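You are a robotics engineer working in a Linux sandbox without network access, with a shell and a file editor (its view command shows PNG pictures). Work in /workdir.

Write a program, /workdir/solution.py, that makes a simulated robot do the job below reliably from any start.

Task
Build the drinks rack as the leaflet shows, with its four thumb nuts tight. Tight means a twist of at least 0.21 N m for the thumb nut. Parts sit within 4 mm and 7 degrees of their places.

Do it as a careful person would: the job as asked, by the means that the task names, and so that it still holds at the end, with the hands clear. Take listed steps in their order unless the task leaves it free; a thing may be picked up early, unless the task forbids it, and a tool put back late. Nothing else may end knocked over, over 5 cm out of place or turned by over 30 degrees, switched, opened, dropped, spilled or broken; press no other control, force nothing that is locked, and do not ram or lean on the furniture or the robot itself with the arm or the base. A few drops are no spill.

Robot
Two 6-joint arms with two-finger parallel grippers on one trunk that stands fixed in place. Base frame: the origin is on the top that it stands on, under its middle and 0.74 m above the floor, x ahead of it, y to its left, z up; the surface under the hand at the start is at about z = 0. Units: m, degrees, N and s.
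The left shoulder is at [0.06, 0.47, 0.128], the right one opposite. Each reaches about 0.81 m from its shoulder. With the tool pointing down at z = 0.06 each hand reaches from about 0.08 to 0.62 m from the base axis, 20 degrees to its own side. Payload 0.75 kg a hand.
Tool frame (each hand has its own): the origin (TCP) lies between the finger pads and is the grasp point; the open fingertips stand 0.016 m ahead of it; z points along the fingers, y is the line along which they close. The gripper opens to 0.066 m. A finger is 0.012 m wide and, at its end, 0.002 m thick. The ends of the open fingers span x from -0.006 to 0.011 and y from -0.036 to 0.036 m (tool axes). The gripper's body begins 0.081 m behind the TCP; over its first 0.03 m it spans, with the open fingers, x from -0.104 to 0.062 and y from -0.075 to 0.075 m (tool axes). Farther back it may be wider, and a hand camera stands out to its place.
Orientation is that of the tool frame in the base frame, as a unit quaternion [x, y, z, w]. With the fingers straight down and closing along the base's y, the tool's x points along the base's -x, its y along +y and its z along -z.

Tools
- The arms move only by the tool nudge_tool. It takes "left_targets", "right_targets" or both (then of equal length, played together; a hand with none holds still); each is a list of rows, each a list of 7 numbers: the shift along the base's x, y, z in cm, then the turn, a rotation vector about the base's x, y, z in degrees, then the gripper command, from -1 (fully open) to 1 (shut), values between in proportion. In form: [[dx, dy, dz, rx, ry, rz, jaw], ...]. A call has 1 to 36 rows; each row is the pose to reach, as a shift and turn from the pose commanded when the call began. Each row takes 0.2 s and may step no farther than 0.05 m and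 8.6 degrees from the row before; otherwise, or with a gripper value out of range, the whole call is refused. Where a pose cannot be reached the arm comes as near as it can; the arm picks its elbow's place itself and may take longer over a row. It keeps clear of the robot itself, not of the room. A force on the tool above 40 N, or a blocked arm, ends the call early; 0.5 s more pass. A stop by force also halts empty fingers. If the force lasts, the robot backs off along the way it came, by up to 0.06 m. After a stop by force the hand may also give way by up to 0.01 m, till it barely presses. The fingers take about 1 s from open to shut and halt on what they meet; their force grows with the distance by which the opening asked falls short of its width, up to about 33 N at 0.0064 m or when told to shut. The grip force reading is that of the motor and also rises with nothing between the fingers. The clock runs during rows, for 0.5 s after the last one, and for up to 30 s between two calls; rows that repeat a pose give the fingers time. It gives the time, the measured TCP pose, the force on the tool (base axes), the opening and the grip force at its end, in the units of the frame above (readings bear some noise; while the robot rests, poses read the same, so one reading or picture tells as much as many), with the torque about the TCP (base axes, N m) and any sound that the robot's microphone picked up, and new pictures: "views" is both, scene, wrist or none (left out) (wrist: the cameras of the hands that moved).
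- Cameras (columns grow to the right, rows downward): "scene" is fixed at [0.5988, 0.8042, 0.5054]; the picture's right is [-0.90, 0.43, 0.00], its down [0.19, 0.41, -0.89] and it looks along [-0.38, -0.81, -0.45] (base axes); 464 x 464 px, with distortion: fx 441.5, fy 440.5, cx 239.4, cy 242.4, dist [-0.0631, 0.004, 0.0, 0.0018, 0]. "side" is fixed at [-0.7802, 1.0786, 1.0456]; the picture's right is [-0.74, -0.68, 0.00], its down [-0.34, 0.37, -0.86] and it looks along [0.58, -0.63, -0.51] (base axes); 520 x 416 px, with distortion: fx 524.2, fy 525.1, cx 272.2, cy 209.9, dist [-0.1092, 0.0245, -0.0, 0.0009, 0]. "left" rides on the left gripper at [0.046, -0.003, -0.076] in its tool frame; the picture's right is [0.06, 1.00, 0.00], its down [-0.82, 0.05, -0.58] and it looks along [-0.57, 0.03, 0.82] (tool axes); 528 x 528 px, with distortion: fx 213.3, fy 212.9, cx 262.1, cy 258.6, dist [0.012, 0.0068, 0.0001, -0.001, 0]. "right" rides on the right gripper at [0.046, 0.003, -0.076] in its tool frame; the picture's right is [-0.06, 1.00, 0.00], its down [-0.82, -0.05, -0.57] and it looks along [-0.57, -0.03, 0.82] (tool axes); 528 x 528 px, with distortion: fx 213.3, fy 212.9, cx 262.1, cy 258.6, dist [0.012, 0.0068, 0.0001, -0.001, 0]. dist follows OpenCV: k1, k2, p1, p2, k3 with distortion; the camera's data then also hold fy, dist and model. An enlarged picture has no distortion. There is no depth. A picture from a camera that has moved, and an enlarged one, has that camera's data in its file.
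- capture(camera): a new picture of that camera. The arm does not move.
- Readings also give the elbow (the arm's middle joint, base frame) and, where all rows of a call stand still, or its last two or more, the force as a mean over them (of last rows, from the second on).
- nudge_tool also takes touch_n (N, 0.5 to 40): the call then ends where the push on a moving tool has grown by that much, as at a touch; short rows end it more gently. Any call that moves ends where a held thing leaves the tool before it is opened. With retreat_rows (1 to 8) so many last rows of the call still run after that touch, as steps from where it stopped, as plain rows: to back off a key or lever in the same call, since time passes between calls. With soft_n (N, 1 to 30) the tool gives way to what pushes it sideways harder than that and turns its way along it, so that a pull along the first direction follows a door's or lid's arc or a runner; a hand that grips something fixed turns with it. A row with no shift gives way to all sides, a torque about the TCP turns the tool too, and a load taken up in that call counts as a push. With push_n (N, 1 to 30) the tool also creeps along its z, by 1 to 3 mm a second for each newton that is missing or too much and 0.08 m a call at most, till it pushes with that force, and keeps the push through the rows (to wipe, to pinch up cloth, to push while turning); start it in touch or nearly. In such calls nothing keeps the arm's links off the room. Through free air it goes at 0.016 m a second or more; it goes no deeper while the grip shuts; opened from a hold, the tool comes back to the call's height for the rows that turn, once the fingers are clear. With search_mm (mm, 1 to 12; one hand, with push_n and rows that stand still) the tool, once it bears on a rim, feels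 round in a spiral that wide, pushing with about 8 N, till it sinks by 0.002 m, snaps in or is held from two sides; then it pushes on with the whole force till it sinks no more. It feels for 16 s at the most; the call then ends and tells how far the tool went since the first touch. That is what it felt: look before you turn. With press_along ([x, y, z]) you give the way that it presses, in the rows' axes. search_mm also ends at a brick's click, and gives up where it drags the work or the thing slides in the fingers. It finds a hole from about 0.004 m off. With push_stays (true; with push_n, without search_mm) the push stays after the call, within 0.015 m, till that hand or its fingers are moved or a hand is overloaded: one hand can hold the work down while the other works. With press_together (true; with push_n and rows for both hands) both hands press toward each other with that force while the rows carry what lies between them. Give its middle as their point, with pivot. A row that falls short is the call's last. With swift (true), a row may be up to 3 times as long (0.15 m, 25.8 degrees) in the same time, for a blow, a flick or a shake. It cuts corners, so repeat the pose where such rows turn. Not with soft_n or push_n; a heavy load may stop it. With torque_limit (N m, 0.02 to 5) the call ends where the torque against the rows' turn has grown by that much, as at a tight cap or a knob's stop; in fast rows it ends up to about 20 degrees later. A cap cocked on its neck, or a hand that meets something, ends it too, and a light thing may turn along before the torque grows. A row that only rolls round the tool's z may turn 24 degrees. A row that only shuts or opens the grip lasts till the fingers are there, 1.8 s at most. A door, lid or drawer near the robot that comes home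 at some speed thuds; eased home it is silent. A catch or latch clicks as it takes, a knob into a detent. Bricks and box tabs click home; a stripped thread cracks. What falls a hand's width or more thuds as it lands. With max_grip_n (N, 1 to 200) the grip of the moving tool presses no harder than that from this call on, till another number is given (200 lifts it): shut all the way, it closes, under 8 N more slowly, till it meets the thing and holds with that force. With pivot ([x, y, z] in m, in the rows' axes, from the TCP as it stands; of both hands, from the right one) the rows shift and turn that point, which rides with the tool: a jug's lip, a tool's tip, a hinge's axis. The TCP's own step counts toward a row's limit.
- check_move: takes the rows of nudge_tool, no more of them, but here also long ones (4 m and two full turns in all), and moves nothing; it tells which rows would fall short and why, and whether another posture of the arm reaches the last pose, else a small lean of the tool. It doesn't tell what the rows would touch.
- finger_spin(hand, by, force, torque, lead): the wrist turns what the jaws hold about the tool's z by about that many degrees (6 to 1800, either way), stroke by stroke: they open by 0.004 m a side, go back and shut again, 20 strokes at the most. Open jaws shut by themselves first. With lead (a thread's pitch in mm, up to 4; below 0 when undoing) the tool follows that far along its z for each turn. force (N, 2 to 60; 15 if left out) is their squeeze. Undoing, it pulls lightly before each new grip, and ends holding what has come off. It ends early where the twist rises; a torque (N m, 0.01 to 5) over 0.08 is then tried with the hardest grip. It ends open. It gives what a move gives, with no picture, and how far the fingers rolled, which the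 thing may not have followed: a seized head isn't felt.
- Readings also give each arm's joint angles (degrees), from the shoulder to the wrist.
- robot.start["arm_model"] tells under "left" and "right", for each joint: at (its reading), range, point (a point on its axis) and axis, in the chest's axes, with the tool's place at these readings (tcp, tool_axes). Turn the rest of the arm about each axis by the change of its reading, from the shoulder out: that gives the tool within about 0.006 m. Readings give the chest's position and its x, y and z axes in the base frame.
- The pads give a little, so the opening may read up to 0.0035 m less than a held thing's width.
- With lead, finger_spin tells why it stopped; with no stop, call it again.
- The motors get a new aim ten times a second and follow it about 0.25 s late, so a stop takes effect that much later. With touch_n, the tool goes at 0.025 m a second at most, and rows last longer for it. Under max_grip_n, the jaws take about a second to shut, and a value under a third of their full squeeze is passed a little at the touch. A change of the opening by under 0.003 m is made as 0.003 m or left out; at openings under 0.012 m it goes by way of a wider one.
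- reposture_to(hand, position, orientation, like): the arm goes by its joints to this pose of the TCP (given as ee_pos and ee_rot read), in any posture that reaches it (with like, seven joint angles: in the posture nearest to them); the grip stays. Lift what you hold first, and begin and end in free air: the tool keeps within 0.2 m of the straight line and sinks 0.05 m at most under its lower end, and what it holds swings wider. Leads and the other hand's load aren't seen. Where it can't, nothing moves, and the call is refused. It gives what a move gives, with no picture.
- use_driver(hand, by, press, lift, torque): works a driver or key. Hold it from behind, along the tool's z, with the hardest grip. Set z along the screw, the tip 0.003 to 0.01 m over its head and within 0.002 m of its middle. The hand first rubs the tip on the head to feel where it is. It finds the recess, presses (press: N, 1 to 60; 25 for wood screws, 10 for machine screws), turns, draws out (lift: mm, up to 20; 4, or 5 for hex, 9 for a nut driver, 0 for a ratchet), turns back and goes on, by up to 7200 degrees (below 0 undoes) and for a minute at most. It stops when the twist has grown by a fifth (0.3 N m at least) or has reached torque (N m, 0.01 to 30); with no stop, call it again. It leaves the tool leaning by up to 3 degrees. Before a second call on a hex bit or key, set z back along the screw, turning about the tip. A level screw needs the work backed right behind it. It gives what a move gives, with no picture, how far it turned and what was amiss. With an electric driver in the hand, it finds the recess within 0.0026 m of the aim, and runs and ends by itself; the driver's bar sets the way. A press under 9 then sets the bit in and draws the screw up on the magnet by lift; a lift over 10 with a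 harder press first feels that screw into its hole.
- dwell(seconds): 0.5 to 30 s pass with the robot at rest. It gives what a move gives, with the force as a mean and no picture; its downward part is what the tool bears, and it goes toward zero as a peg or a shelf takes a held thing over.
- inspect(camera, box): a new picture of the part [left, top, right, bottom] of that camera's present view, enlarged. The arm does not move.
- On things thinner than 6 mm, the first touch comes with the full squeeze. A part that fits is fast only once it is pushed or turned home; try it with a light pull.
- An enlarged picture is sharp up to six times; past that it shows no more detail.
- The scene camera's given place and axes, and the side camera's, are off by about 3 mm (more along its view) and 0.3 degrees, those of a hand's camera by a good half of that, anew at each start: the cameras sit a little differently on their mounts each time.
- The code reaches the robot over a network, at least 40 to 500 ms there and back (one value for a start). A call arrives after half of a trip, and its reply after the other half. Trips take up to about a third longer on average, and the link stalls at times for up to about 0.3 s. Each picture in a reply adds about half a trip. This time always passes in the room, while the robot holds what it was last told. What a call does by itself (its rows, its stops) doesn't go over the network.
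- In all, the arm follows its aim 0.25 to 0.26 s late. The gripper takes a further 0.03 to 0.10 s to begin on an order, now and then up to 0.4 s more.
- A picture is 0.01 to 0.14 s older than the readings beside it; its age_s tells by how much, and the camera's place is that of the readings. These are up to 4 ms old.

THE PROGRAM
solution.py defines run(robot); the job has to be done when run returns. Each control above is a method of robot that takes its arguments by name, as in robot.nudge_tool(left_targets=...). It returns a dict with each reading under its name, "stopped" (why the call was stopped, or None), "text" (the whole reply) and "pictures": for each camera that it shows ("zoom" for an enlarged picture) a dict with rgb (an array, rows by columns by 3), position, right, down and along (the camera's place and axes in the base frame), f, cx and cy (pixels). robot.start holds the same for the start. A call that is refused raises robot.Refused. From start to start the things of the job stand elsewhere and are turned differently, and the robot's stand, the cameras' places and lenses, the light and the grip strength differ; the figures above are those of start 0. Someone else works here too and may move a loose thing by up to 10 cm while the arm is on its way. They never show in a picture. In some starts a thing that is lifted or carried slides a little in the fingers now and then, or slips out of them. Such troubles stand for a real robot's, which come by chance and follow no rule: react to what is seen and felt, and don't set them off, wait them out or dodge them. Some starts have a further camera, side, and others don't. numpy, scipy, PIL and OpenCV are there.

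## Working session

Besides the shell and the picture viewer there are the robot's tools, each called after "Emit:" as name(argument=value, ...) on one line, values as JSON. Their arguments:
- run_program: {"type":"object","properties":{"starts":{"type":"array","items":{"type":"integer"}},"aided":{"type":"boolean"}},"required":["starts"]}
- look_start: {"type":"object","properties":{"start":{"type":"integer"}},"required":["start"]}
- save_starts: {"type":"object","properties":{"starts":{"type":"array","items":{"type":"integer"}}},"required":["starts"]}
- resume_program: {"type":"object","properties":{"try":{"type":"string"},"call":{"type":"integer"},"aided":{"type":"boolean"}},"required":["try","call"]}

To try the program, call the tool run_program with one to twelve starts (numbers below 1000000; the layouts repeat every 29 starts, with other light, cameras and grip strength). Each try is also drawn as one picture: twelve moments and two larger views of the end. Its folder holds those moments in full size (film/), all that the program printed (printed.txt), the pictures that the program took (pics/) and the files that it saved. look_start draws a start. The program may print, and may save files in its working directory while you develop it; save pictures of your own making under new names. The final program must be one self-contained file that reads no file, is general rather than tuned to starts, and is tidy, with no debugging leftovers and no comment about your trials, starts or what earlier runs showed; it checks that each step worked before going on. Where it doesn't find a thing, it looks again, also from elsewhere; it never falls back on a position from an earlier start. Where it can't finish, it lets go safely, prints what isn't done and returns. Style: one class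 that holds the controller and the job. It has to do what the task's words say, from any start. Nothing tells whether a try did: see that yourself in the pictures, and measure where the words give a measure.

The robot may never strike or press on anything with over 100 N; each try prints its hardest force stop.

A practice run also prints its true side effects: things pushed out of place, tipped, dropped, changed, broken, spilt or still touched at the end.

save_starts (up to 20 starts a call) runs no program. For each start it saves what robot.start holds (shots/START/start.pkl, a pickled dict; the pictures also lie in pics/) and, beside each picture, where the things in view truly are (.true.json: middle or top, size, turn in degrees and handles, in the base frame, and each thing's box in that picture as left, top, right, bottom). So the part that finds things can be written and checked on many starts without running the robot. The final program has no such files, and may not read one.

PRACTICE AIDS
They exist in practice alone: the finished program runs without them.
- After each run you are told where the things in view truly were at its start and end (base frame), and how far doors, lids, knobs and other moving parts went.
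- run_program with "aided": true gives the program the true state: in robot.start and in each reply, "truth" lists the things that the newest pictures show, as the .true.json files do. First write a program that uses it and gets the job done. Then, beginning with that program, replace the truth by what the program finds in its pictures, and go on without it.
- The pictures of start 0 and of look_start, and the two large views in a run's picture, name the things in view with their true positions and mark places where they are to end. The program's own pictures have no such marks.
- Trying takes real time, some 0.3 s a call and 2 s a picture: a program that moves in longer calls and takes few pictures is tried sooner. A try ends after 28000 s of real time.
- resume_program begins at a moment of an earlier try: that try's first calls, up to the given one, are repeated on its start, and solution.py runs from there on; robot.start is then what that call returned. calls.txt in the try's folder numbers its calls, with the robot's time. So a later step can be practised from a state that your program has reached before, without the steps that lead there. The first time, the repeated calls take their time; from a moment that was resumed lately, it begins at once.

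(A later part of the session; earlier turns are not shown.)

View /workdir/runs/081_start267/film.png

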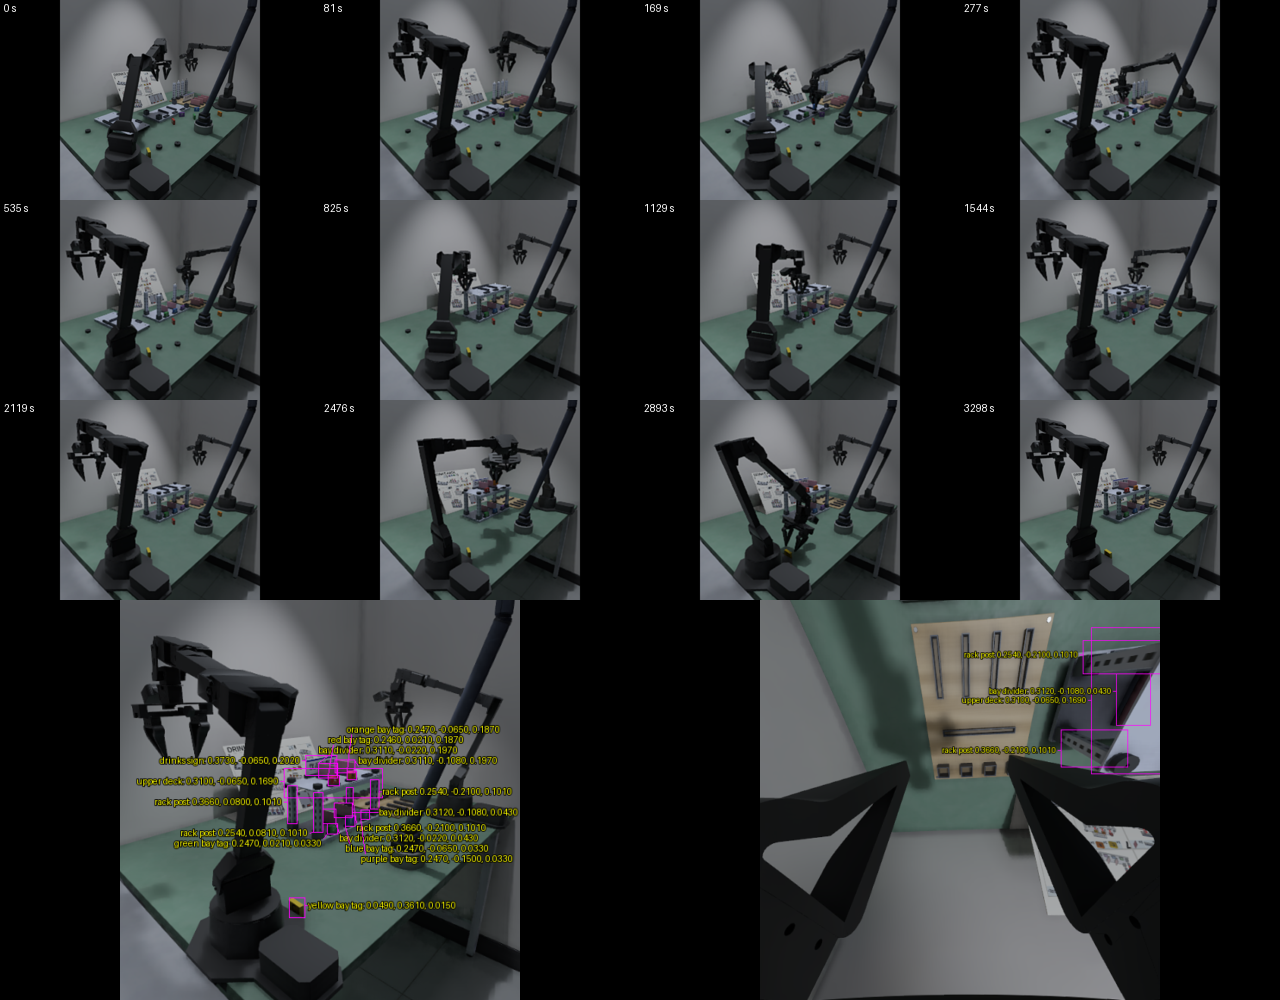

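```bash
cd /workdir && sed -n 117,262p dev/skills.py; sed -n 305,406p dev/skills.py
```

```text
        return self.left if point[1] > 0 else self.right

    def seek(self, thing):
        """Looks for a lost thing in or on the place that it was bound for, and round where it came down."""
        errand, last = thing.errand, thing.last[:3, 3]
        arm = self.nearest_arm(last)
        if (thing.fallen and errand is not None and errand.parent is not None
                and np.hypot(*((self.where(errand.parent) @ errand.slot)[:3, 3] - last)[:2]) < .05):
            axis, angle = (0, 13) if thing.kind in TAG_COLOURS else (0, 4) if thing.kind == 'sign' else (1, 8)
            more = [(-1, 0)] if thing.kind == 'nut' else [(1, 2), (1, -2)] * (thing.kind in TAG_COLOURS)
            guesses = [raised(errand.slot, share * DEPTH[thing.kind]) @ pose(axes=spin(axis, tilt * angle * DEG))
                       for share, tilt in [(1, 0), (0, 0), (.5, 1), (.5, -1), *more]]
            for eye in (arm, self.other(arm)):
                self.believe(thing, guesses[0], doubts(4, 2.5, 3, 3), errand.parent)
                self.park(self.other(eye))
                if self.watch(eye, thing):
                    if self.measure(self.photograph(eye, self.corners(thing), .04), thing, guesses[1:], least=.65):
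                        self.log('check', thing)
                        return
            thing.T = thing.parent = None
        radius, steep, views = .09, .3, ((arm, self.floor(last), .25), (arm, 0, .34))
        if thing is self.deck:
            radius, steep, views = .17, .8, ((arm, 0, .4), (self.other(arm), 0, .4))
        for eye, level, distance in views:
            ring = np.array([(*last[:2], level) + spin(2, a) @ (radius, 0, .01) for a in np.arange(8) * np.pi / 4])
            if thing.T is None:
                self.park(self.other(eye))
                if self.go_and_see(eye, [ring], distance, liking=lambda sight: -steep * sight[2]):
                    self.scan(eye)

    def scan(self, arm):
        """Looks round from where the hand is, and follows up any sign of a fallen part."""
        view = self.look_round(arm)
        fallen = {thing.kind: thing for thing in self.everything if thing.T is None and thing.fallen}
        for thing, clue in [(thing, self.clues(view, thing)) for thing in fallen.values()]:
            if not self.hunt(thing, [clue]):
                thing.T = None

    def hunt(self, thing, clues):
        """Adds pictures from other sides until they agree on a fallen part's pose and its edges show there."""
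        eye, fewest = None, 160 if thing.kind == 'post' else 40
        while True:
            T, score = self.tumbled_guess(thing, clues)
            marked = self.marked_poses(clues[-1]) if thing.kind == 'post' and score < .1 else []
            T, *guesses = marked + [T] + [T @ S for S in ALIKE[thing.kind]]
            self.believe(thing, T, doubts(4, 8, 8, 5) if marked else doubts(3, 3, 5, 5))
            if eye is not None and self.in_the_open(thing):
                view = self.photograph(eye, self.corners(thing), .025)
                if self.measure(view, thing, guesses, least=.65, count=fewest):
                    self.log('FOUND', thing.kind, apply(thing.T, middle_of(thing)) * 1000, thing.T[:3, 2])
                    self.log('check', thing)
                    return True
            if score < .025 and not marked or len(clues) > 3:
                return False
            eye = self.nearest_arm(T[:3, 3] * (-1 if len(clues) == 3 and abs(T[1, 3]) < .2 else 1))
            self.park(self.other(eye))
            if not self.watch(eye, thing, earlier=[clue.camera for clue in clues]):
                return False
            view, thing.T = self.photograph(eye, self.corners(thing), .07), None
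            for plate in (self.base, self.tray):
                self.measure(view, plate, count=100)
            clues.append(self.clues(view, thing))

    def survey(self, wanted, thorough=False):
        """Looks from one place after another, until the wanted things are known."""
        def found():
            return all(self.known(thing) for thing in wanted)

        for thing in wanted:
            if thing.T is None and thing.last is not None:
                self.seek(thing)
        for jitter, arm in product((0, 1), self.arms):
            side = np.sign(arm.shoulder[1])
            for thing in wanted:
                thing.fallen |= bool(jitter) and thing.T is None and thing.last is not None
            for k, (place, yaw, tilt) in enumerate(LOOKOUTS):
                if found() and not (thorough and not jitter and k < 5):
                    break
                x, y, z, turned = jitter * self.random.uniform((-.07, -.07, 0, -50), (.07, .07, .05, 50))
                axes = pointing((side * yaw + turned) * DEG, tilt * DEG)
                q = self.posture(arm, pose(np.multiply(place, (1, side, 1)) + (x, y, z), axes))
                self.park(self.other(arm))
                if q is not None and self.clearance(arm, q, self.obstacles(arm), FULL_OPEN) > .015:
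                    arm.opening = FULL_OPEN
                    self.travel(arm, q)
                    self.scan(arm)
        if not found():
            raise RuntimeError('not found: ' + ', '.join(name_of(t) for t in wanted if not self.known(t)))

    def letter_is_upright(self, view, tag):
        """Whether the letter, which is printed toward a tag's top, shows at the believed end."""
        T = inverse(self.camera(view.arm)) @ self.where(tag)
        y, z = np.meshgrid(np.arange(-12, 12, .25), np.arange(4, 26.1, .25))
        points = apply(T, np.dstack([0 * y - 5.8 * np.sign(T[:3, 3] @ T[:3, 0]), y, z]) * MM)
        pixels = project(view, points).astype(np.float32)
        pale = cv2.remap(view.image.min(2) / view.image.max(2), pixels[..., 0], pixels[..., 1], cv2.INTER_LINEAR)
        self.log('  letter', z[pale >= (np.median(pale) + pale.max()) / 2].mean() - z.mean())
        return z[pale >= (np.median(pale) + pale.max()) / 2].mean() > z.mean()

    def orient(self, view, thing):
        """Chooses among the poses that look alike. True if the believed one was wrong."""
        believed = thing.T
        if thing.kind in TAG_COLOURS:
            merits = [self.letter_is_upright(view, thing), .5]
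        elif thing.kind == 'divider':
            merits = [self.where(thing)[2, 2], 0]
        else:
            merits = []
            for thing.T in [believed] + [believed @ S for S in ALIKE[thing.kind]]:
                fit = self.compare(view, thing)
                merits.append(fit.count * (fit.score - .5) + 3 * (thing.T is believed))
        self.log('  merits', np.array(merits, float))
        thing.T = believed
        if np.argmax(merits):
            turned = believed @ ALIKE[thing.kind][np.argmax(merits) - 1]
            self.believe(thing, turned, doubts(1.5, 1.5, 2, 2), thing.parent)
            self.measure(view, thing, least=.45)
        return np.argmax(merits) > 0

    def examine(self, thing):
        """Takes another look at a fallen part, and tells which way round it lies."""
        if thing.parent is None:
            eye = self.nearest_arm(self.where(thing)[:3, 3])
            self.park(self.other(eye))
            self.watch(eye, thing)
            self.loosen(thing, doubts(1.5, 1.5, 2, 2))
            view = self.photograph(eye, self.corners(thing))
            if not self.measure(view, thing, least=.5):
                self.distrust(thing)
                raise RuntimeError(f'the {name_of(thing)} is not where it seemed to be')
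            self.orient(view, thing)
            self.log('EXAMINED', thing.kind, apply(thing.T, middle_of(thing)) * 1000, thing.T[:3, 2])
            self.log('check', thing)
        thing.fallen = False

    def gauge(self, arm, thing, view=None):
        """Measures how a thing sits in the fingers, where it may have slid down. False if it doesn't show."""
        if view is None:
            view = self.photograph(arm, self.corners(thing), .02)
        self.loosen(thing, SLIDING, pose(PAD))
        down = -self.where(arm)[2, :3] * [1, 0, 1]
        lengths = dict(nut=(.006,), deck=(.007,)).get(thing.kind, (.007, .014, .021, .028))
        if thing is self.deck:
            self.loosen(thing, doubts(0, 0, .5, .5), pose(PAD))
        shown = self.measure(view, thing, [pose(down * length) @ thing.T for length in lengths], enough=.8)
        self.log('check', thing)

    # ------------------------------------------------------------ handling

    def locate(self, arm, thing):
        """Measures a thing that is about to be taken; drops it from what is known if it isn't there."""
        leaning = np.abs(self.where(thing)[2, :3]).max() < .99
        self.loosen(thing, doubts(2.5, 1.5, 4, 4) if leaning else
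                    doubts(2.5, .2, .3, 4) if thing.parent is None else doubts(.4, .1, .3, .3))
        view = self.photograph(arm, self.corners(thing), .03)
        if thing.parent is not None:
            self.track(view, thing.parent)
        if not self.measure(view, thing, least=.45 if leaning else .5):
            self.lose(thing, fallen=self.where(thing)[2, 2] < .99 or self.where(thing)[2, 3] > .006)
            raise RuntimeError(f'the {name_of(thing)} is not where it was')
        self.log('check', thing)

    def approach(self, arm, thing, grip):
        """A clear posture short of a grip, from which the thing is looked at."""
        T, room, best = self.where(thing) @ grip.T, self.obstacles(arm, both=False), (-np.inf, None)
        for back in STAND_OFFS:
            above = self.eased(arm, T @ pose(np.array(back) * MM))
            if above is not None and best[0] < 4 * MM:
                q = self.posture(arm, above)
                best = max(best, (self.clearance(arm, q, room, FULL_OPEN), q), key=lambda entry: entry[0])
        return best[1]

    def move_aside(self, thing):
        """Takes a part for which there is no plan to a free spot, held in whatever way it can be, if any."""
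        pinch = self.pinch(thing)
        if pinch is None:
            return False
        arm, grip = pinch.arm, pinch.grip
        self.log('PINCH', thing.kind, arm.name, grip.tilt, round(grip.width, 3), round(pinch.cost, 1), pinch.place[:3, 3])
        self.park(self.other(arm))
        arm.opening, arm.grip = FULL_OPEN, grip
        self.travel(arm, self.approach(arm, thing, grip))
        self.locate(arm, thing)
        here, arm.opening = self.where(thing), pinch.opening
        for back in (.03, .015, .007, 0):
            self.glide(arm, here @ grip.T @ pose((0, 0, -back)), free=False)
        self.set_fingers(arm, 0)
        self.log('  pinched', arm.width, self.miss(arm, here @ grip.T, PAD) * U)
        grip.width = max(arm.width + MM, 5 * MM)
        if not self.holds(arm):
            raise RuntimeError(f'the fingers missed the {name_of(thing)}')
        to_tool, here = inverse(self.where(arm)), here @ grip.settling
        self.believe(thing, to_tool @ here, doubts(2, .5, 1, 10), arm, to_tool @ pose(here[:3, 3]))
        thing.origin, thing.errand = (None, here), None
        self.glide(arm, raised(self.where(arm), .04), free=False)
        self.put(arm, thing, None, pinch.place)
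        return True

    def take(self, arm, thing, grip):
        """Closes the fingers on a thing, which may be in the other hand. Gives the tool's pose."""
        arm.opening, arm.grip = FULL_OPEN, grip
        self.travel(arm, self.approach(arm, thing, grip))
        if thing.parent is self.other(arm):
            self.measure(self.photograph(arm, self.corners(thing), .03), thing, least=.7)
            T, arm.opening = self.where(thing) @ grip.T, min(grip.width + .018, FULL_OPEN)
        else:
            self.locate(arm, thing)
            T = self.where(thing) @ grip.T
            arm.opening = self.fits(arm, T, grip, self.obstacles(arm, [thing], both=False)) or grip.width + .01
        self.glide(arm, T @ pose((0, 0, -.028)))
        if thing.parent is None:
            self.locate(arm, thing)
            T = self.where(thing) @ grip.T
        self.line_up(arm, T @ pose((0, 0, -.006)), -T[:3, 2], PAD, within=1.2 * MM, turned=1.5 * DEG)
        self.glide(arm, T, free=False)
        self.set_fingers(arm, 0)
        self.log('  gripped', arm.width, arm.squeeze, self.miss(arm, T, PAD) * U)
        if not self.holds(arm):
            raise RuntimeError(f'the fingers missed the {name_of(thing)}')
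        off = untwist(inverse(self.where(arm)) @ T, PAD) * [1, 0, 1, 0, 1, 0]
        self.believe(thing, twist(off, PAD) @ inverse(grip.T), GRIPPED, arm, pose(PAD))
        return T

    def pick(self, arm, thing, grip):
        parent = thing.parent
        T = self.take(arm, thing, grip)
        thing.origin = parent, inverse(self.where(parent)) @ T @ inverse(grip.T)
        self.glide(arm, raised(T, DEPTH[thing.kind]), .006, free=False)
        self.glide(arm, raised(T, DEPTH[thing.kind] + .025), .012, free=False)
        if thing.kind not in ('divider', 'sign'):
            self.gauge(arm, thing)

    def hand_over(self, thing, plan):
        """Passes a held thing to the other hand, which takes it by its usual grip."""
        giver, taker = plan.take.arm, plan.put.arm
        self.travel(giver, self.posture(giver, plan.meeting @ plan.take.grip.T))
        self.gauge(giver, thing)
        if self.watch(taker, thing):
            view = self.photograph(taker, self.corners(thing), .03)
            self.gauge(giver, thing, view)
            believed = thing.T
            if thing.kind in ('sign', 'post', 'nut') and self.orient(view, thing):
                thing.origin = thing.origin[0], thing.origin[1] @ inverse(believed) @ thing.T
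                raise RuntimeError(f'the {name_of(thing)} is the other way round')
        self.take(taker, thing, plan.put.grip)
        thing.origin = thing.errand.parent, thing.errand.slot
        self.let_go(giver)
        self.park(giver)
```

```bash
cd /workdir && sed -n '1262,1282p;1386,1440p' runs/081_start267/out.txt | cut -c1-330; ls -d runs/*_start{6,122,238,267,35,64,93,151,180,209} 2>/dev/null; grep -l PINCH runs/*/out.txt
```

```text
2499.8 #1421 SAVED 1421
2499.8 #1421 PINCH yellow left 20 0.037 21.8 [0.11 0.03 0.  ]
2509.7 #1424   pic285 left yellow score 0.71 n 177 surprise 1.9 [ 0.91  0.39 -0.06 -0.11 -0.69 -0.85] 
2517.9 #1429   pinched 0.0 [ 0.37 -4.29  0.73 -0.76 -0.06  0.06]
2517.9 #1429 TROUBLE the fingers missed the yellow tag
2523.2 #1432 PINCH yellow left 20 0.037 20.3 [0.14 0.03 0.  ]
2525.1 #1434   pic286 left yellow score 0.34 n 155 surprise 3.1 [-6.42 -2.62 -0.79  0.02  1.33 -5.08] REJECT
2525.1 #1434 TROUBLE the yellow tag is not where it was
2528.7 #1436   pic287 left base score 0.57 n 215 surprise 0.5 [ 0.83  0.82 -0.05 -0.05  0.06 -0.04] REJECT
2528.7 #1436   pic287 left tray score 0.86 n 242 surprise 0.5 [ 0.01  1.18 -0.1  -0.03  0.1  -0.05] 
2545.3 #1441   pic289 left base score 0.72 n 209 surprise 0.6 [-0.17 -0.79 -0.08 -0.05 -0.01  0.09] 
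2549.6 #1443   pic290 left base score 0.80 n 492 surprise 0.4 [ 0.37  0.29  0.21 -0.04  0.06 -0.02] 
2549.6 #1443   pic290 left tray score 0.77 n 30 surprise 0.3 [ 0.01 -0.47 -0.41  0.01 -0.01 -0.  ] REJECT
2554.6 #1445   pic291 left base score 0.75 n 551 surprise 0.7 [ 0.76  0.01 -0.2  -0.01  0.07 -0.05] 
2554.6 #1445   pic291 left tray score 0.77 n 110 surprise 0.4 [-0.38 -0.47 -0.26  0.01  0.1  -0.11] 
2558.3 #1447   pic292 left base score 0.79 n 831 surprise 0.5 [ 0.51 -0.23 -0.05  0.    0.04  0.01] 
2558.3 #1447   pic292 left tray score 0.85 n 165 surprise 0.9 [-0.81  0.19 -0.23 -0.03 -0.07  0.05] 
2563.1 #1449   pic293 left base score 0.77 n 421 surprise 0.6 [ 0.11 -0.66 -0.32  0.06 -0.   -0.04] 
2571.2 #1452   pic294 left base score 0.74 n 387 surprise 1.1 [-0.72  0.28 -0.6  -0.07 -0.04 -0.09] 
2571.2 #1453   pic295 left yellow score 0.84 n 69 surprise 2.4 [-2.14  2.42  1.18  0.63  2.86 -4.6 ] REJECT
2571.2 #1453   pic295 left yellow score 0.86 n 69 surprise 3.1 [-4.51  2.3   1.1   0.51 -1.4   4.35] REJECT
2876.2 #1562 EXAMINED yellow [ 51.03 360.3   12.78] [-0.02 -0.02  1.  ]
2876.2 #1562 PINCH yellow left 20 0.036 27.4 [ 0.11 -0.03  0.  ]
2885.0 #1564   pic348 left yellow score 0.81 n 98 surprise 0.9 [ 0.14  1.09 -0.47 -0.29  0.15 -1.52] 
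2888.4 #1566   REPLY left None ["left hand out of reach, approached as far as the arm can: row 1 (row 1: the arm would meet the robot's body; short by 0.003 m and 1.0 degrees)"]
2891.3 #1568   REPLY left None ["left hand out of reach, approached as far as the arm can: row 1 (row 1: the arm would meet the robot's body; short by 0.01 m and 1.0 degrees)"]
2894.2 #1570   REPLY left None ["left hand out of reach, approached as far as the arm can: row 1 (row 1: the arm would meet the robot's body; short by 0.012 m and 1.0 degrees)"]
2898.8 #1572   pinched 0.0 [  0.77 -12.33  28.24  -0.24  -0.26   0.26]
2898.8 #1572 TROUBLE the fingers missed the yellow tag
2904.1 #1575 PINCH yellow left 35 0.036 33.9 [ 0.14 -0.    0.  ]
2908.4 #1578   pic349 left yellow score 0.99 n 84 surprise 2.3 [ 0.08 -0.28 -1.05 -0.17 -0.81  0.95] 
2912.1 #1580   REPLY left None ["left hand out of reach, approached as far as the arm can: row 1 (row 1: the arm would meet the robot's body; short by 0.007 m and 1.0 degrees)"]
2914.9 #1582   REPLY left None ["left hand out of reach, approached as far as the arm can: row 1 (row 1: the arm would meet the robot's body; short by 0.01 m and 1.0 degrees)"]
2917.8 #1584   REPLY left None ["left hand out of reach, approached as far as the arm can: row 1 (row 1: the arm would meet the robot's body; short by 0.011 m and 1.0 degrees)"]
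2922.2 #1586   pinched 0.0 [ -2.58 -13.2   23.55   0.02  -0.11   0.47]
2922.2 #1586 TROUBLE the fingers missed the yellow tag
2927.6 #1589 PINCH yellow left 20 0.036 40.0 [ 0.17 -0.03  0.  ]
2931.2 #1592   pic350 left yellow score 0.81 n 101 surprise 1.0 [-0.06  0.38 -0.06  0.34  0.53 -0.75] 
2933.7 #1593   REPLY left None ["left hand out of reach, approached as far as the arm can: row 6 (row 6: the arm would meet the robot's body; short by 0.005 m and 0.0 degrees)"]
2936.6 #1595   REPLY left None ["left hand out of reach, approached as far as the arm can: row 1 (row 1: the arm would meet the robot's body; short by 0.01 m and 1.0 degrees)"]
2939.5 #1597   REPLY left None ["left hand out of reach, approached as far as the arm can: row 1 (row 1: the arm would meet the robot's body; short by 0.011 m and 1.0 degrees)"]
2942.3 #1599   REPLY left None ["left hand out of reach, approached as far as the arm can: row 1 (row 1: the arm would meet the robot's body; short by 0.01 m and 1.0 degrees)"]
2946.8 #1601   pinched 0.0 [  0.11 -11.02  31.5    0.29  -0.27   0.84]
2946.8 #1601 TROUBLE the fingers missed the yellow tag
2952.1 #1604 PINCH yellow left 20 0.036 41.0 [ 0.17 -0.03  0.  ]
2955.6 #1607   pic351 left yellow score 0.82 n 106 surprise 0.7 [-0.05  0.    0.15 -0.02  0.23  0.11] 
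2959.4 #1609   REPLY left None ["left hand out of reach, approached as far as the arm can: row 2 (row 2: the arm would meet the robot's body; short by 0.006 m and 0.0 degrees)"]
2962.3 #1611   REPLY left None ["left hand out of reach, approached as far as the arm can: row 1 (row 1: the arm would meet the robot's body; short by 0.011 m and 1.0 degrees)"]
2965.1 #1613   REPLY left None ["left hand out of reach, approached as far as the arm can: row 1 (row 1: the arm would meet the robot's body; short by 0.01 m and 1.0 degrees)"]
2969.6 #1615   pinched 0.0 [ -1.31 -11.52  24.95  -0.13  -0.12   0.2 ]
2969.6 #1615 TROUBLE the fingers missed the yellow tag
2974.9 #1618 PINCH yellow left 20 0.036 39.6 [0.17 0.03 0.  ]
2978.4 #1621   pic352 left yellow score 0.82 n 103 surprise 0.3 [ 0.2   0.1   0.15 -0.07  0.09 -0.18] 
2980.9 #1622   REPLY left None ["left hand out of reach, approached as far as the arm can: row 6 (row 6: the arm would meet the robot's body; short by 0.003 m and 0.0 degrees)"]
2983.8 #1624   REPLY left None ["left hand out of reach, approached as far as the arm can: row 1 (row 1: the arm would meet the robot's body; short by 0.008 m and 1.0 degrees)"]
2986.7 #1626   REPLY left None ["left hand out of reach, approached as far as the arm can: row 1 (row 1: the arm would meet the robot's body; short by 0.01 m and 1.0 degrees)"]
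2989.6 #1628   REPLY left None ["left hand out of reach, approached as far as the arm can: row 1 (row 1: the arm would meet the robot's body; short by 0.012 m and 1.0 degrees)"]
2994.0 #1630   pinched 0.0 [ -0.34 -10.93  29.29   0.11  -0.1    0.01]
2994.0 #1630 TROUBLE the fingers missed the yellow tag
2999.3 #1633 PINCH yellow left 20 0.036 39.2 [ 0.2  -0.03  0.  ]
3002.8 #1636   pic353 left yellow score 0.84 n 98 surprise 0.4 [-0.13 -0.28  0.01  0.11 -0.    0.13] 
3005.4 #1637   REPLY left None ["left hand out of reach, approached as far as the arm can: row 6 (row 6: the arm would meet the robot's body; short by 0.004 m and 0.0 degrees)"]
3008.2 #1639   REPLY left None ["left hand out of reach, approached as far as the arm can: row 1 (row 1: the arm would meet the robot's body; short by 0.009 m and 1.0 degrees)"]
3011.1 #1641   REPLY left None ["left hand out of reach, approached as far as the arm can: row 1 (row 1: the arm would meet the robot's body; short by 0.008 m and 1.0 degrees)"]
3013.9 #1643   REPLY left None ["left hand out of reach, approached as far as the arm can: row 1 (row 1: the arm would meet the robot's body; short by 0.011 m and 1.0 degrees)"]
3018.6 #1645   pinched 0.0 [ -1.32 -11.09  30.88  -0.21   0.16  -0.17]
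3018.6 #1645 TROUBLE the fingers missed the yellow tag
3023.9 #1648 PINCH yellow left 20 0.036 39.7 [ 0.17 -0.    0.  ]
3027.4 #1651   pic354 left yellow score 0.81 n 98 surprise 0.3 [ 0.12  0.06 -0.09  0.04  0.05  0.14] 
3030.9 #1653   REPLY left None ["left hand out of reach, approached as far as the arm can: row 1 (row 1: the arm would meet the robot's body; short by 0.004 m and 0.0 degrees)"]
3033.8 #1655   REPLY left None ["left hand out of reach, approached as far as the arm can: row 1 (row 1: the arm would meet the robot's body; short by 0.01 m and 1.0 degrees)"]
3036.7 #1657   REPLY left None ["left hand out of reach, approached as far as the arm can: row 1 (row 1: the arm would meet the robot's body; short by 0.011 m and 1.0 degrees)"]
3041.2 #1659   pinched 0.0 [ -0.71 -11.7   28.07  -0.22   0.16  -0.14]
3041.2 #1659 TROUBLE the fingers missed the yellow tag
3046.5 #1662 PINCH yellow left 20 0.036 39.6 [ 0.14 -0.    0.  ]
3049.9 #1665   pic355 left yellow score 0.82 n 99 surprise 0.2 [ 0.03 -0.1  -0.01  0.01  0.1  -0.01] 
runs/016_start6
runs/025_start6
runs/030_start6
runs/032_start6
runs/033_start6
runs/034_start6
runs/035_start6
runs/036_start6
runs/037_start6
runs/038_start6
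runs/039_start6
runs/048_start122
runs/057_start238
runs/081_start267
runs/039_start5/out.txt
runs/039_start6/out.txt
runs/044_start102/out.txt
runs/045_start3/out.txt
runs/046_start8/out.txt
runs/047_start113/out.txt
runs/048_start121/out.txt
runs/048_start122/out.txt
runs/048_start128/out.txt
runs/054_start226/out.txt
runs/056_start13/out.txt
runs/081_start266/out.txt
runs/081_start267/out.txt
```

```bash
cd /workdir && cat dev/plan.py
```

```text
from core import *

# ---------------------------------------------------------------- room taken up by an arm

def finger_points():
    """Points on one shut finger (on the side of +y), in the tool's frame."""
    points = []
    for z in np.linspace(16, -80, 13):
        low, high, inner, outer = (np.interp(-z, (-16, 40, 61, 82), row) for row in
                                   ((-2, -16, -21, -22), (10, 21, 28, 22), (0, 5, 5, 5), (2.5, 24, 28, 29)))
        points += [(x, y, z) for x in np.linspace(low, high, 2 if z > -8 else 4) for y in (inner, outer)]
    return np.array(points) * MM


FINGER_POINTS = finger_points()
# Balls (x, y, z, radius) round the gripper's body, in the tool's frame, and round the arm's links.
BODY_BALLS = np.array([(x, y, -95, 18) for x in (-12, 12) for y in range(-63, 64, 18)]
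                      + [(x, y, z, 21) for x, z in ((-96, -110), (-74, -118), (-50, -122)) for y in (-10, 10)]
                      + [(48, 0, -85, 17), (32, 0, -92, 15), (0, 0, -130, 38), (0, 0, -160, 42), (0, 0, -195, 52)]) * MM
FOREARM_BALLS = np.array([(x, 0, 0, 48 if x > 170 or x < 40 else 32) for x in range(0, 300, 35)]) * MM
UPPER_BALLS = np.array([(0, 0, z, 42) for z in range(60, 301, 40)]) * MM
# The robot keeps its hands off its own body: heights, and the radii of the barred zones there.
PEDESTAL_ZONE, MAST_ZONE = ((.09, .11, .18, .22), (.116, .06, .06, 0)), ((.045, .11), (.063, .03))
MAST_FOOT, MAST_LEAN = .08, 16 * DEG

SMALL = TAG_COLOURS + ('nut',)
PAD = np.array([3.5, 0, 8]) * MM
JOINT_REACH = np.array([.5, .5, .45, .25, .25, .18])
# Ways to grip: the part's axis along which the fingers close, its width there, the point down to
# which the fingertips go (mm), and how much less the grip is liked.
GRIPS = dict(
    divider=[(1, 5, (0, 0, 16), 0), (1, 5, (22, 0, 16), 1), (1, 5, (-22, 0, 16), 1), (1, 5, (0, 0, 26), 1)],
    post=[(axis, 20, (0, 0, z), cost) for axis in (0, 1) for z, cost in ((120, .5), (100, 0), (78, .2))],
    sign=[(0, 5, (0, 0, 18), 0), (0, 5, (0, 0, 32), 1)],
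    deck=[(1, 12, (2, y, FLOOR + .8), 0) for y in (43, -43)],
    **{colour: [(0, 12, (0, 0, 11), 0), (1, 36, (0, 0, 11), 1.)] for colour in TAG_COLOURS})
NUT_WIDTH = 28.3 * MM
TURNS = dict(post=4, sign=1, deck=1, nut=6)
DEPTH = dict(divider=.012, sign=.012, post=.028, deck=.016, nut=.007, **{colour: .008 for colour in TAG_COLOURS})


def hand_balls(opening, load=None):
    finger = FINGER_POINTS + (0, opening / 2, 0)
    points = np.r_[finger, finger * [1, -1, 1], np.zeros((0, 3)) if load is None else load]
    return np.r_[BODY_BALLS, np.c_[points, np.full(len(points), MM)]]


def pad_height(tilt):
    """How far the middle of the pads is over the fingertips' lowest corner, at a tilt in degrees."""
    return (8 * np.cos(tilt * DEG) + 5.5 * np.sin(abs(tilt) * DEG)) * MM


def grips_for(kind):
    """Tool poses in the part's frame."""
    if kind == 'nut':
        axes = [(pointing(yaw * DEG, tilt * DEG), tilt) for yaw in range(0, 360, 20) for tilt in (0, 20, 35)]
        return [Record(T=pose(.011 * UP - R @ PAD, R), width=NUT_WIDTH, cost=tilt / 30, tilt=tilt) for R, tilt in axes]
    grips = []
    for axis, width, point, cost in GRIPS[kind]:
        for yaw in (0, 180):
            for tilt in range(-80, 81, 10):
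                axes = pointing((yaw + 90 * (1 - axis)) * DEG, tilt * DEG)
                pad = np.array(point) * MM + pad_height(tilt) * UP
                grips.append(Record(T=pose(pad - axes @ PAD, axes), width=width * MM, tilt=tilt,
                                    cost=cost + (tilt / 40) ** 2 * (1 if tilt > 0 else 1.5)))
    return grips


def loose_grips(kind, T, floor, square=True):
    """Grips from above on a part that lies at T in any way, with the fingertips just over the floor.

    One that is not square to the part turns it as the fingers shut, by the grip's `settling`."""
    low, high = SHAPES[kind].boxes[0]
    middle, corners = apply(T, (low + high) / 2), apply(T, SHAPES[kind].corners)
    ways = [UP, -UP] + [spin(2, yaw * DEG)[0] for yaw in range(0, 360, 30 if kind == 'nut' else 90)]
    skews, grips = (0,) if square else (0, 15, -15, 30, -30, 45), []
    shifts = (0,) if kind == 'nut' else np.arange(-4, 5) / 10 if kind == 'post' and not square else (0, .28, -.28)
    for way, skew, tilt, shift in product(ways, skews, (0, 20, -20, 35, -35, 50, -50), shifts):
        face = T[:3, :3] @ way
        rolled = not square and .4 <= abs(face[2]) < .72
        level = unit(face * [1, 1, not rolled])
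        closing = spin(2, skew * DEG) @ level
        width = np.ptp(corners @ closing)
        if width < FULL_OPEN - .004 and abs(closing[2]) < .4:
            across = unit(np.cross(closing, -UP))
            axes = np.c_[across, closing, np.cross(across, closing)] @ spin(1, tilt * DEG)
            pad = middle + shift * max((T[:3, :3] * (high - low)).T, key=lambda span: abs(span @ across))
            room = pad_height(tilt) + abs(closing[2]) * (width / 2 + .008) + 1.7 * MM
            pad[2] = max(pad[2], floor + room, corners[:, 2].min() + pad_height(tilt) + 1.7 * MM)
            roll = unit(np.cross(face, level)) * np.arcsin(abs(face[2])) * rolled
            grips.append(Record(T=inverse(T) @ pose(pad - axes @ PAD, axes), width=width, tilt=tilt,
                                settling=inverse(T) @ twist(np.r_[0, 0, 0, roll], middle) @ T,
                                cost=(tilt / 30) ** 2 + abs(shift) + abs(skew) / 10 + 2 * rolled))
    return grips


def hull_points(form):
    """Points along the edges of a shape's boxes."""
    points = []
    for low, high in form.boxes:
        ticks = [np.linspace(a, b, int((b - a) / .02) + 2) for a, b in zip(low, high)]
        grid = np.stack(np.meshgrid(*ticks), -1).reshape(-1, 3)
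        points.append(grid[((grid == low) | (grid == high)).sum(1) >= 2])
    return np.concatenate(points)


def awkwardness(q):
    _, _, elbow, forearm, pitch, roll = q / DEG
    return ((forearm / 70) ** 2 + (roll / 200) ** 2 + (max(0, 40 - pitch) / 20) ** 2
            + (max(0, -35 - elbow, elbow - 60) / 20) ** 2)


def hands_apart(first, second):
    """Whether two hands can grip one part at a time, and each of them come and go with open fingers."""
    for (a, b), back in product(((first, second), (second, first)), (0, .02, .04)):
        T = inverse(b.T) @ a.T @ pose((0, 0, -back))
        finger = np.concatenate([FINGER_POINTS + (0, a.width / 2 + spare, 0) for spare in (0, .009)])
        points = apply(T, np.r_[finger, finger * [1, -1, 1]])
        for side, form in FINGERS.items():
            outside = (points - (0, side * b.width / 2, 0)) @ form.planes[:, :3].T - form.planes[:, 3]
            if np.maximum.reduceat(outside, form.first, 1).min() < 4 * MM:
                return False
        balls = np.r_[np.c_[points, np.zeros(len(points))], np.c_[apply(T, BODY_BALLS[:, :3]), BODY_BALLS[:, 3]]]
        if (cdist(balls[:, :3], BODY_BALLS[:, :3]) - balls[:, 3:] - BODY_BALLS[:, 3]).min() < .02:
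            return False
    return True


def shortest_way(spans, joined):
    """The shortest chain of joined stops from stop 0 to stop 1, or None."""
    queue, reached = [(0, 0, [0])], set()
    while queue:
        _, length, way = heappop(queue)
        if way[-1] in reached or len(way) > 1 and not joined(*way[-2:]):
            continue
        if way[-1] == 1:
            return way
        reached.add(way[-1])
        for k, span in enumerate(spans[way[-1]]):
            heappush(queue, (length + span + spans[k, 1], length + span, way + [k]))
    return None


class Planner(Core):
    # ------------------------------------------------------------ keeping clear

    def furnish(self):
        for arm in self.arms:
            self.new_thing('housing', pose(arm.shoulder * [1, 1, 0]))
        for kind, place in (('pedestal', self.left.shoulder), ('pedestal', self.right.shoulder), ('foot', UP)):
            for k in range(4):
                self.new_thing(kind, pose(place * [1, 1, 0], spin(2, k * np.pi / 4)))
        self.new_thing('mast', pose(MAST_FOOT * UP, spin(1, -MAST_LEAN)))
        self.random = np.random.default_rng(0)
        self.grips = {kind: grips_for(kind) for kind in DEPTH}

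    def balls(self, arm, q, opening, load=None):
        """Balls round the hand with its load, the forearm and the upper arm."""
        frames = self.frames(arm, q)
        return [np.c_[apply(frames[link], balls[:, :3]), balls[:, 3]]
                for link, balls in ((6, hand_balls(opening, load)), (2, FOREARM_BALLS), (1, UPPER_BALLS))]

    def load(self, arm):
        thing = self.held(arm)
        return None if thing is None else apply(thing.T, hull_points(thing.shape))

    def obstacles(self, arm, ignore=(), both=True):
        """What this arm has to keep clear of: the boxes of all things and, with both, the other arm."""
        skipped = list(ignore) + self.family(arm) + ([] if both else self.family(self.other(arm)))
        shapes = [(SHAPES[kind], np.eye(4)) for kind in ('table', 'room')]
        things = [thing for thing in self.things if not any(thing is t for t in skipped)]
        shapes += [(thing.shape, self.where(thing)) for thing in things]
        # A touch of an opening finger tips a divider in its slot, so those on the deck are given more room.
        shapes += [(SHAPES['leeway'], self.where(t)) for t in things if t.kind == 'divider' and t.parent is self.deck]
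        if self.base.T is None or self.tray.T is None:
            shapes.append((SHAPES['clutter'], np.eye(4)))
        if self.leaflet.T is not None:
            shapes.append((SHAPES['easel'], self.leaflet.T))
        if self.deck.T is None and self.deck.fallen:
            shapes.append((SHAPES['heap'], self.deck.last))
        other = self.other(arm)
        return Record(centres=np.concatenate([apply(T, form.boxes.mean(1)) for form, T in shapes]),
                      axes=np.concatenate([np.tile(T[:3, :3], (len(form.boxes), 1, 1)) for form, T in shapes]),
                      halves=np.concatenate([(form.boxes[:, 1] - form.boxes[:, 0]) / 2 for form, _ in shapes]),
                      balls=np.concatenate(self.balls(other, other.q, other.width)) if both else None, guarded=True)

    @staticmethod
    def gap(balls, room):
        """The least distance from the balls to the boxes, if it is under 5 cm."""
        middle = (balls[:, :3].min(0) + balls[:, :3].max(0)) / 2
        radius = (np.linalg.norm(balls[:, :3] - middle, axis=1) + balls[:, 3]).max()
        outside = np.abs(np.einsum('bi,bij->bj', middle - room.centres, room.axes)) - room.halves
        near = np.linalg.norm(np.maximum(outside, 0), axis=1) < radius + .05
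        if not near.any():
            return .05
        outside = np.abs((balls[:, :3] - room.centres[near, None]) @ room.axes[near]) - room.halves[near, None]
        distance = np.sqrt((np.maximum(outside, 0) ** 2).sum(2).min(0))
        if not distance.all():
            distance += np.minimum(outside.max(2).min(0), 0)
        return min(.05, (distance - balls[:, 3]).min())

    def guard_gap(self, arm, q, opening):
        """How far a hand, as commanded, is outside the zones round the pedestal and the mast that are barred to it."""
        balls = hand_balls(opening)
        x, y, z = (apply(links(self.resting_aim(arm, q))[6], balls[:, :3]) + arm.shoulder).T
        pedestal = np.hypot(x - arm.shoulder[0], y - arm.shoulder[1]) - np.interp(z, *PEDESTAL_ZONE)
        mast = np.hypot(x - np.minimum((MAST_FOOT - z) * np.tan(MAST_LEAN), 0), y) - np.interp(z, *MAST_ZONE)
        return (np.minimum(pedestal, mast) - balls[:, 3]).min() - self.caution

    def clearance(self, arm, q, room, opening, load=None):
        hand, forearm, upper = self.balls(arm, q, opening, load)
        gap = min(self.gap(balls, room) for balls in (hand, forearm, upper[2:]))
        if room.guarded and hand[:, 0].min() < .26:
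            gap = min(gap, self.guard_gap(arm, q, opening))
        pairs = [(hand, upper)]
        if room.balls is not None:
            pairs.append((np.r_[hand[:len(BODY_BALLS)], hand[len(BODY_BALLS)::3], forearm, upper], room.balls[::2]))
        for a, b in pairs:
            gap = min(gap, (cdist(a[:, :3], b[:, :3]) - a[:, 3:] - b[:, 3]).min() - .02)
        return gap

    # ------------------------------------------------------------ paths

    def line(self, arm, start, end, step=.01, margin=0.):
        """Postures that take the tool straight from start to end, or None."""
        motion = untwist(end @ inverse(start), start[:3, 3])
        count = int(max(np.linalg.norm(motion[:3]) / step, np.linalg.norm(motion[3:]) / (6 * DEG))) + 1
        path = [self.posture(arm, twist(motion * (k + 1) / count, start[:3, 3]) @ start, margin) for k in range(count)]
        if any(q is None for q in path) or np.abs(np.diff(path, axis=0)).max(initial=0) > 1:
            return None
        return path

    @staticmethod
    def between(a, b, step):
        """Postures on the straight way in joint space, about step metres apart."""
        count = int(np.linalg.norm((b - a) * JOINT_REACH) / step) + 1
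        return [a + (b - a) * (k + 1) / count for k in range(count)]

    def detours(self, arm, goal):
        """Postures by way of which the arm may get to goal: at first those just over the straight way."""
        start, end = (self.frames(arm, q)[6] for q in (arm.q, goal))
        poses = [raised(T, height) for height in (.03, .06, .1, .14, .18, .22) for T in (start, end)]
        for spread in np.linspace(.5, 3, 240):
            along, turned = self.random.uniform(-.1, 1.1, 2)
            place = start[:3, 3] + along * (end - start)[:3, 3] + self.random.normal(size=3) * .04 * spread
            place[2] = max(start[2, 3], end[2, 3]) + self.random.uniform(-.02, .08) * spread
            poses.append(pose(place, self.frames(arm, arm.q + turned * (goal - arm.q))[6][:3, :3]))
        for k, T in enumerate(poses):
            T = self.eased(arm, T, 12)
            if T is not None:
                yield self.posture(arm, T)
            if k > 40:
                q = arm.q + (goal - arm.q) * self.random.uniform(-.1, 1.1, 6)
                q += (self.random.normal(size=6) * [.15, .2, .2, .15, .15, .15] - [0, .2, .1, 0, 0, 0]) * k / 100
                yield np.clip(q, JOINT_LOW, JOINT_HIGH)
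                q = (arm.q, goal)[k % 2] + self.random.normal(size=6) * self.random.uniform(.01, .07) / JOINT_REACH
                yield np.clip(q, JOINT_LOW, JOINT_HIGH)

    def route(self, arm, goal, margins=(.022, .015, .010)):
        """Corners of a short clear way through joint space to the posture goal, or None."""
        room, load, opening = self.obstacles(arm), self.load(arm), max(arm.opening, arm.width)
        ends = [(q, self.clearance(arm, q, room, opening, load)) for q in (arm.q, goal)]

        def free(q):
            wanted = min([margin] + [gap - MM + .02 * np.abs(q - end).max() for end, gap in ends])
            return self.clearance(arm, q, room, opening, load) > wanted

        @cache
        def joined(a, b):
            way = self.between(stops[a], stops[b], .015)
            return all(free(way[k]) for k in np.argsort([-(k & -k) for k in range(1, len(way) + 1)]))

        for margin in margins:
            stops, detours = [arm.q, goal], filter(free, self.detours(arm, goal))
            joined.cache_clear()
            for count in (0, 35, 110):
                stops += islice(detours, count)
                way = shortest_way(cdist(stops * JOINT_REACH, stops * JOINT_REACH) + .02, joined)
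                if way is not None:
                    return [stops[k] for k in way[1:]]
        return None

    # ------------------------------------------------------------ choosing grips

    def eased(self, arm, T, most=25):
        """T, leaned away from the shoulder as far as it takes to reach it; None if that is more than most."""
        axis = unit(np.cross(T[:3, 3] - arm.shoulder, UP))
        for lean in range(0, most + 1):
            leaned = pose(T[:3, 3], turn(axis * lean * DEG) @ T[:3, :3])
            if self.posture(arm, leaned, 2 * DEG) is not None:
                return leaned
        return None

    def strain(self, arm, T, kind):
        """How awkward it is to set a part in, or take it out, with the tool at T; infinite if the arm can't."""
        q = self.posture(arm, T, 3 * DEG)
        if q is None:
            return np.inf
        above = self.eased(arm, raised(T, DEPTH[kind] + .004), 4) if kind == 'nut' else raised(T, DEPTH[kind] + .03)
        higher = None if above is None else self.posture(arm, above, 2 * DEG)
        if higher is None or np.abs(q - higher).max() > 1:
            return np.inf
        return awkwardness(q)

    def fits(self, arm, T, grip, room):
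        """The widest of the usual openings with which the hand is clear at T and on its way out, or None."""
        poses = [self.eased(arm, P) for P in (T, raised(T, .04), T @ pose((0, 0, -.03)))]
        if all(P is not None for P in poses):
            for spare in (.018, .010):
                opening = min(grip.width + spare, FULL_OPEN)
                if all(self.clearance(arm, self.posture(arm, P), room, opening) > 0 for P in poses):
                    return opening
        return None

    def options(self, thing, places, grips):
        """The arms and grips that reach a thing at any of the places, the easiest first."""
        found = [Record(arm=arm, grip=grip, place=T, cost=grip.cost + self.strain(arm, T @ grip.T, thing.kind))
                 for grip in grips for T in places if (T @ grip.T)[2, 2] < -.3 for arm in self.arms]
        return sorted((option for option in found if np.isfinite(option.cost)), key=lambda option: option.cost)

    def plan(self, thing, goals):
        """How to take a thing to one of the goals or else to a halt on the way, or None.

        Gives the arm and grip that take it and those that put it; they differ if it has to be stood up."""
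        rooms = {arm.name: self.obstacles(arm, [thing], both=False) for arm in self.arms}
        here, grips, checked = self.where(thing), self.grips[thing.kind], {}

        def clear(option, place):
            arm, T = option.arm, place @ option.grip.T
            key = (arm.name, T.tobytes())
            if key not in checked:
                checked[key] = self.fits(arm, T, option.grip, rooms[arm.name]) is not None
            return checked[key]

        def best_clear(options, count):
            return [option for arm in self.arms
                    for option in islice((o for o in options if o.arm is arm and clear(o, o.place)), count)]

        if here[2, 2] < .7:
            loose = loose_grips(thing.kind, here, self.floor(apply(here, middle_of(thing))))
            takes, halts = best_clear(self.options(thing, [here], loose), 18), list(islice(self.halts(thing), 24))
            ends = [(halts, True), (goals, False)][::1 if thing.kind in SMALL else -1]
            return next(filter(None, (self.handover(thing, takes, self.options(thing, places, grips), clear, halt)
                                      for places, halt in ends)), None)
        takes = self.options(thing, [here], grips)
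        puts = [put for put in self.options(thing, goals, grips) if thing.kind != 'nut' or put.grip.tilt == 0]
        pairs = sorted(((take, put) for take in takes for put in puts if take.arm is put.arm and take.grip is put.grip),
                       key=lambda pair: pair[0].cost + pair[1].cost)
        best = next((Record(take=take, put=put, place=put.place, cost=take.cost + put.cost, halt=False)
                     for take, put in pairs if clear(take, here) and clear(put, put.place)), None)
        if best is not None and best.cost < 9:
            return best
        for count in (10, 60):
            best = self.stopover(thing, best_clear(takes, count), best_clear(puts, count), clear, best)
            if best is not None:
                break
        return best

    def stopover(self, thing, takes, puts, clear, best):
        """A plan that leaves a thing at a halt, from which another grip takes it on; or best, if that is easier."""
        for halt in islice(self.halts(thing), 150 if takes and puts else 0):
            legs = []
            for choices in (takes, puts):
                ranked = sorted(((option.cost + self.strain(option.arm, halt @ option.grip.T, thing.kind), option)
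                                 for option in choices), key=lambda entry: entry[0])
                legs.append([entry for entry in ranked if np.isfinite(entry[0])])
            if all(legs) and (best is None or 6 + legs[0][0][0] + legs[1][0][0] < best.cost - .2):
                legs = [next((entry for entry in leg if clear(entry[1], halt)), None) for leg in legs]
                if all(legs) and (best is None or 6 + legs[0][0] + legs[1][0] < best.cost):
                    take = legs[0][1]
                    best = Record(take=take, put=take, place=halt, cost=6 + legs[0][0] + legs[1][0], halt=True)
        return best

    def handover(self, thing, takes, puts, clear, halt):
        """A plan in which one hand takes a lying thing and holds it out for the other, or None."""
        pairs = sorted(((take, put) for take in takes for put in puts if take.arm is not put.arm),
                       key=lambda pair: pair[0].cost + pair[1].cost)
        apart, plans = {}, []
        for take, put in pairs:
            key = (take.arm.name, id(take.grip), id(put.grip))
            if key not in apart:
                apart[key] = hands_apart(take.grip, put.grip)
            if apart[key] and clear(put, put.place):
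                apart[key] = False
                cost, meeting = self.meeting(thing, take, put)
                plans.append(Record(take=take, put=put, meeting=meeting, place=put.place, halt=halt,
                                    cost=12 + take.cost + put.cost + cost))
            if len(plans) > 5 and any(np.isfinite(plan.cost) for plan in plans) or len(plans) > 40:
                break
        return min((plan for plan in plans if np.isfinite(plan.cost)), key=lambda plan: plan.cost, default=None)

    def meeting(self, thing, *hands):
        """The cost and the pose of the easiest place in the air where both hands can hold a thing."""
        best, points = (np.inf, None), hull_points(thing.shape)
        stations = [(hand.arm, hand.grip.T @ pose((0, 0, -back)), self.obstacles(hand.arm, [thing], both=False))
                    for hand in hands for back in (0, .08)]
        for axes in Rotation.random(700, self.random).as_matrix():
            T = pose(self.random.uniform((.12, -.12, .14), (.32, .12, .4)), axes)
            postures = [self.posture(arm, T @ tool, 6 * DEG) for arm, tool, _ in stations]
            if all(q is not None for q in postures):
                cost = sum(map(awkwardness, postures)) / 2 + 10 * T[2, 3]
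                if cost < best[0] and all(self.clearance(arm, q, room, FULL_OPEN, apply(inverse(tool), points)) > .035
                                          for q, (arm, tool, room) in zip(postures, stations)):
                    best = cost, T
        return best

    def floor(self, point):
        """The height of the plate, or of the table, that lies under a point."""
        for plate in (self.deck, self.base, self.tray):
            if plate.T is not None:
                T, (low, high) = self.where(plate), plate.shape.boxes[0]
                spot = apply(inverse(T), point)
                if (low < spot)[:2].all() and (spot < high)[:2].all() and spot[2] > high[2]:
                    return T[2, 3] + high[2]
        return 0

    def pinch(self, thing):
        """A grip, square or not, and a free spot to which a part can be taken with it; or None."""
        here, rooms = self.where(thing), {arm.name: self.obstacles(arm, [thing], both=False) for arm in self.arms}
        floor = self.floor(apply(here, middle_of(thing)))
        takes = self.options(thing, [here], loose_grips(thing.kind, here, floor, square=False))
        for take in takes:
            gap = self.guard_gap(take.arm, self.posture(take.arm, here @ take.grip.T), take.grip.width + .01)
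            take.cost += self.random.uniform(0, 3) + max(8 - gap / MM, 0)

        @cache
        def halts(*upward):
            rest = pose(axes=Rotation.align_vectors(UP, here[:3, :3] @ upward)[0].as_matrix() @ here[:3, :3])
            rest = rest @ pose(-middle_of(thing))
            return list(islice(self.halts(thing, raised(rest, -apply(rest, thing.shape.corners)[:, 2].min())), 120))

        upright = list(islice(self.halts(thing), 120))
        for take in sorted(takes, key=lambda take: take.cost):
            arm, room, grip = take.arm, rooms[take.arm.name], take.grip
            take.opening = self.fits(arm, here @ grip.T, grip, Record(**vars(room) | dict(guarded=False)))
            if take.opening is None:
                continue
            held, hand = inverse(grip.settling) @ grip.T, hand_balls(take.opening)[:, :3]
            lying = halts(*max(np.r_[np.eye(3), -np.eye(3)], key=(here @ grip.settling)[2, :3].dot))
            for place in chain(*map(self.random.permutation, (lying, upright))):
                lift = max(1.5 * MM - apply(place @ held, hand)[:, 2].min(), 0)
                take.place, T = raised(place, lift), raised(place @ held, lift)
                if lift < 7 * MM and self.strain(arm, T, thing.kind) < 3 and self.fits(arm, T, grip, room):
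                    return take
        return None

    def refuge(self, arm, thing):
        """Where a held thing can be left as it now sits in the fingers: where it came from, or else at a halt."""
        room = self.obstacles(arm, both=False)
        for parent, slot in chain([thing.origin], ((None, T) for T in islice(self.halts(thing), 240))):
            T = self.where(parent) @ slot @ inverse(thing.T)
            if np.isfinite(self.strain(arm, T, thing.kind)) and self.fits(arm, T, arm.grip, room):
                return parent, slot
        return thing.origin

    def halts(self, thing, rest=None):
        """Free poses on the table where a thing can be left as it rests (upright), those between the arms first."""
        if thing.kind in ('divider', 'sign') and rest is None:
            return
        room, points = self.obstacles(self.left, [thing], both=False), hull_points(thing.shape)
        for field in ('centres', 'axes', 'halves'):
            setattr(room, field, getattr(room, field)[1:])
        spots = [(x, y, 0) for x in np.arange(.08, .5, .03) for y in np.arange(-.42, .43, .03)]
        for spot in sorted(spots, key=lambda spot: np.hypot(spot[0] - .17, 2 * spot[1])):
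            for yaw in range(0, 360, 90 if thing.kind == 'nut' else 30):
                T = pose(spot, spin(2, yaw * DEG)) @ (np.eye(4) if rest is None else rest)
                if self.gap(np.c_[apply(T, points), np.zeros(len(points))], room) > .025:
                    yield T
```

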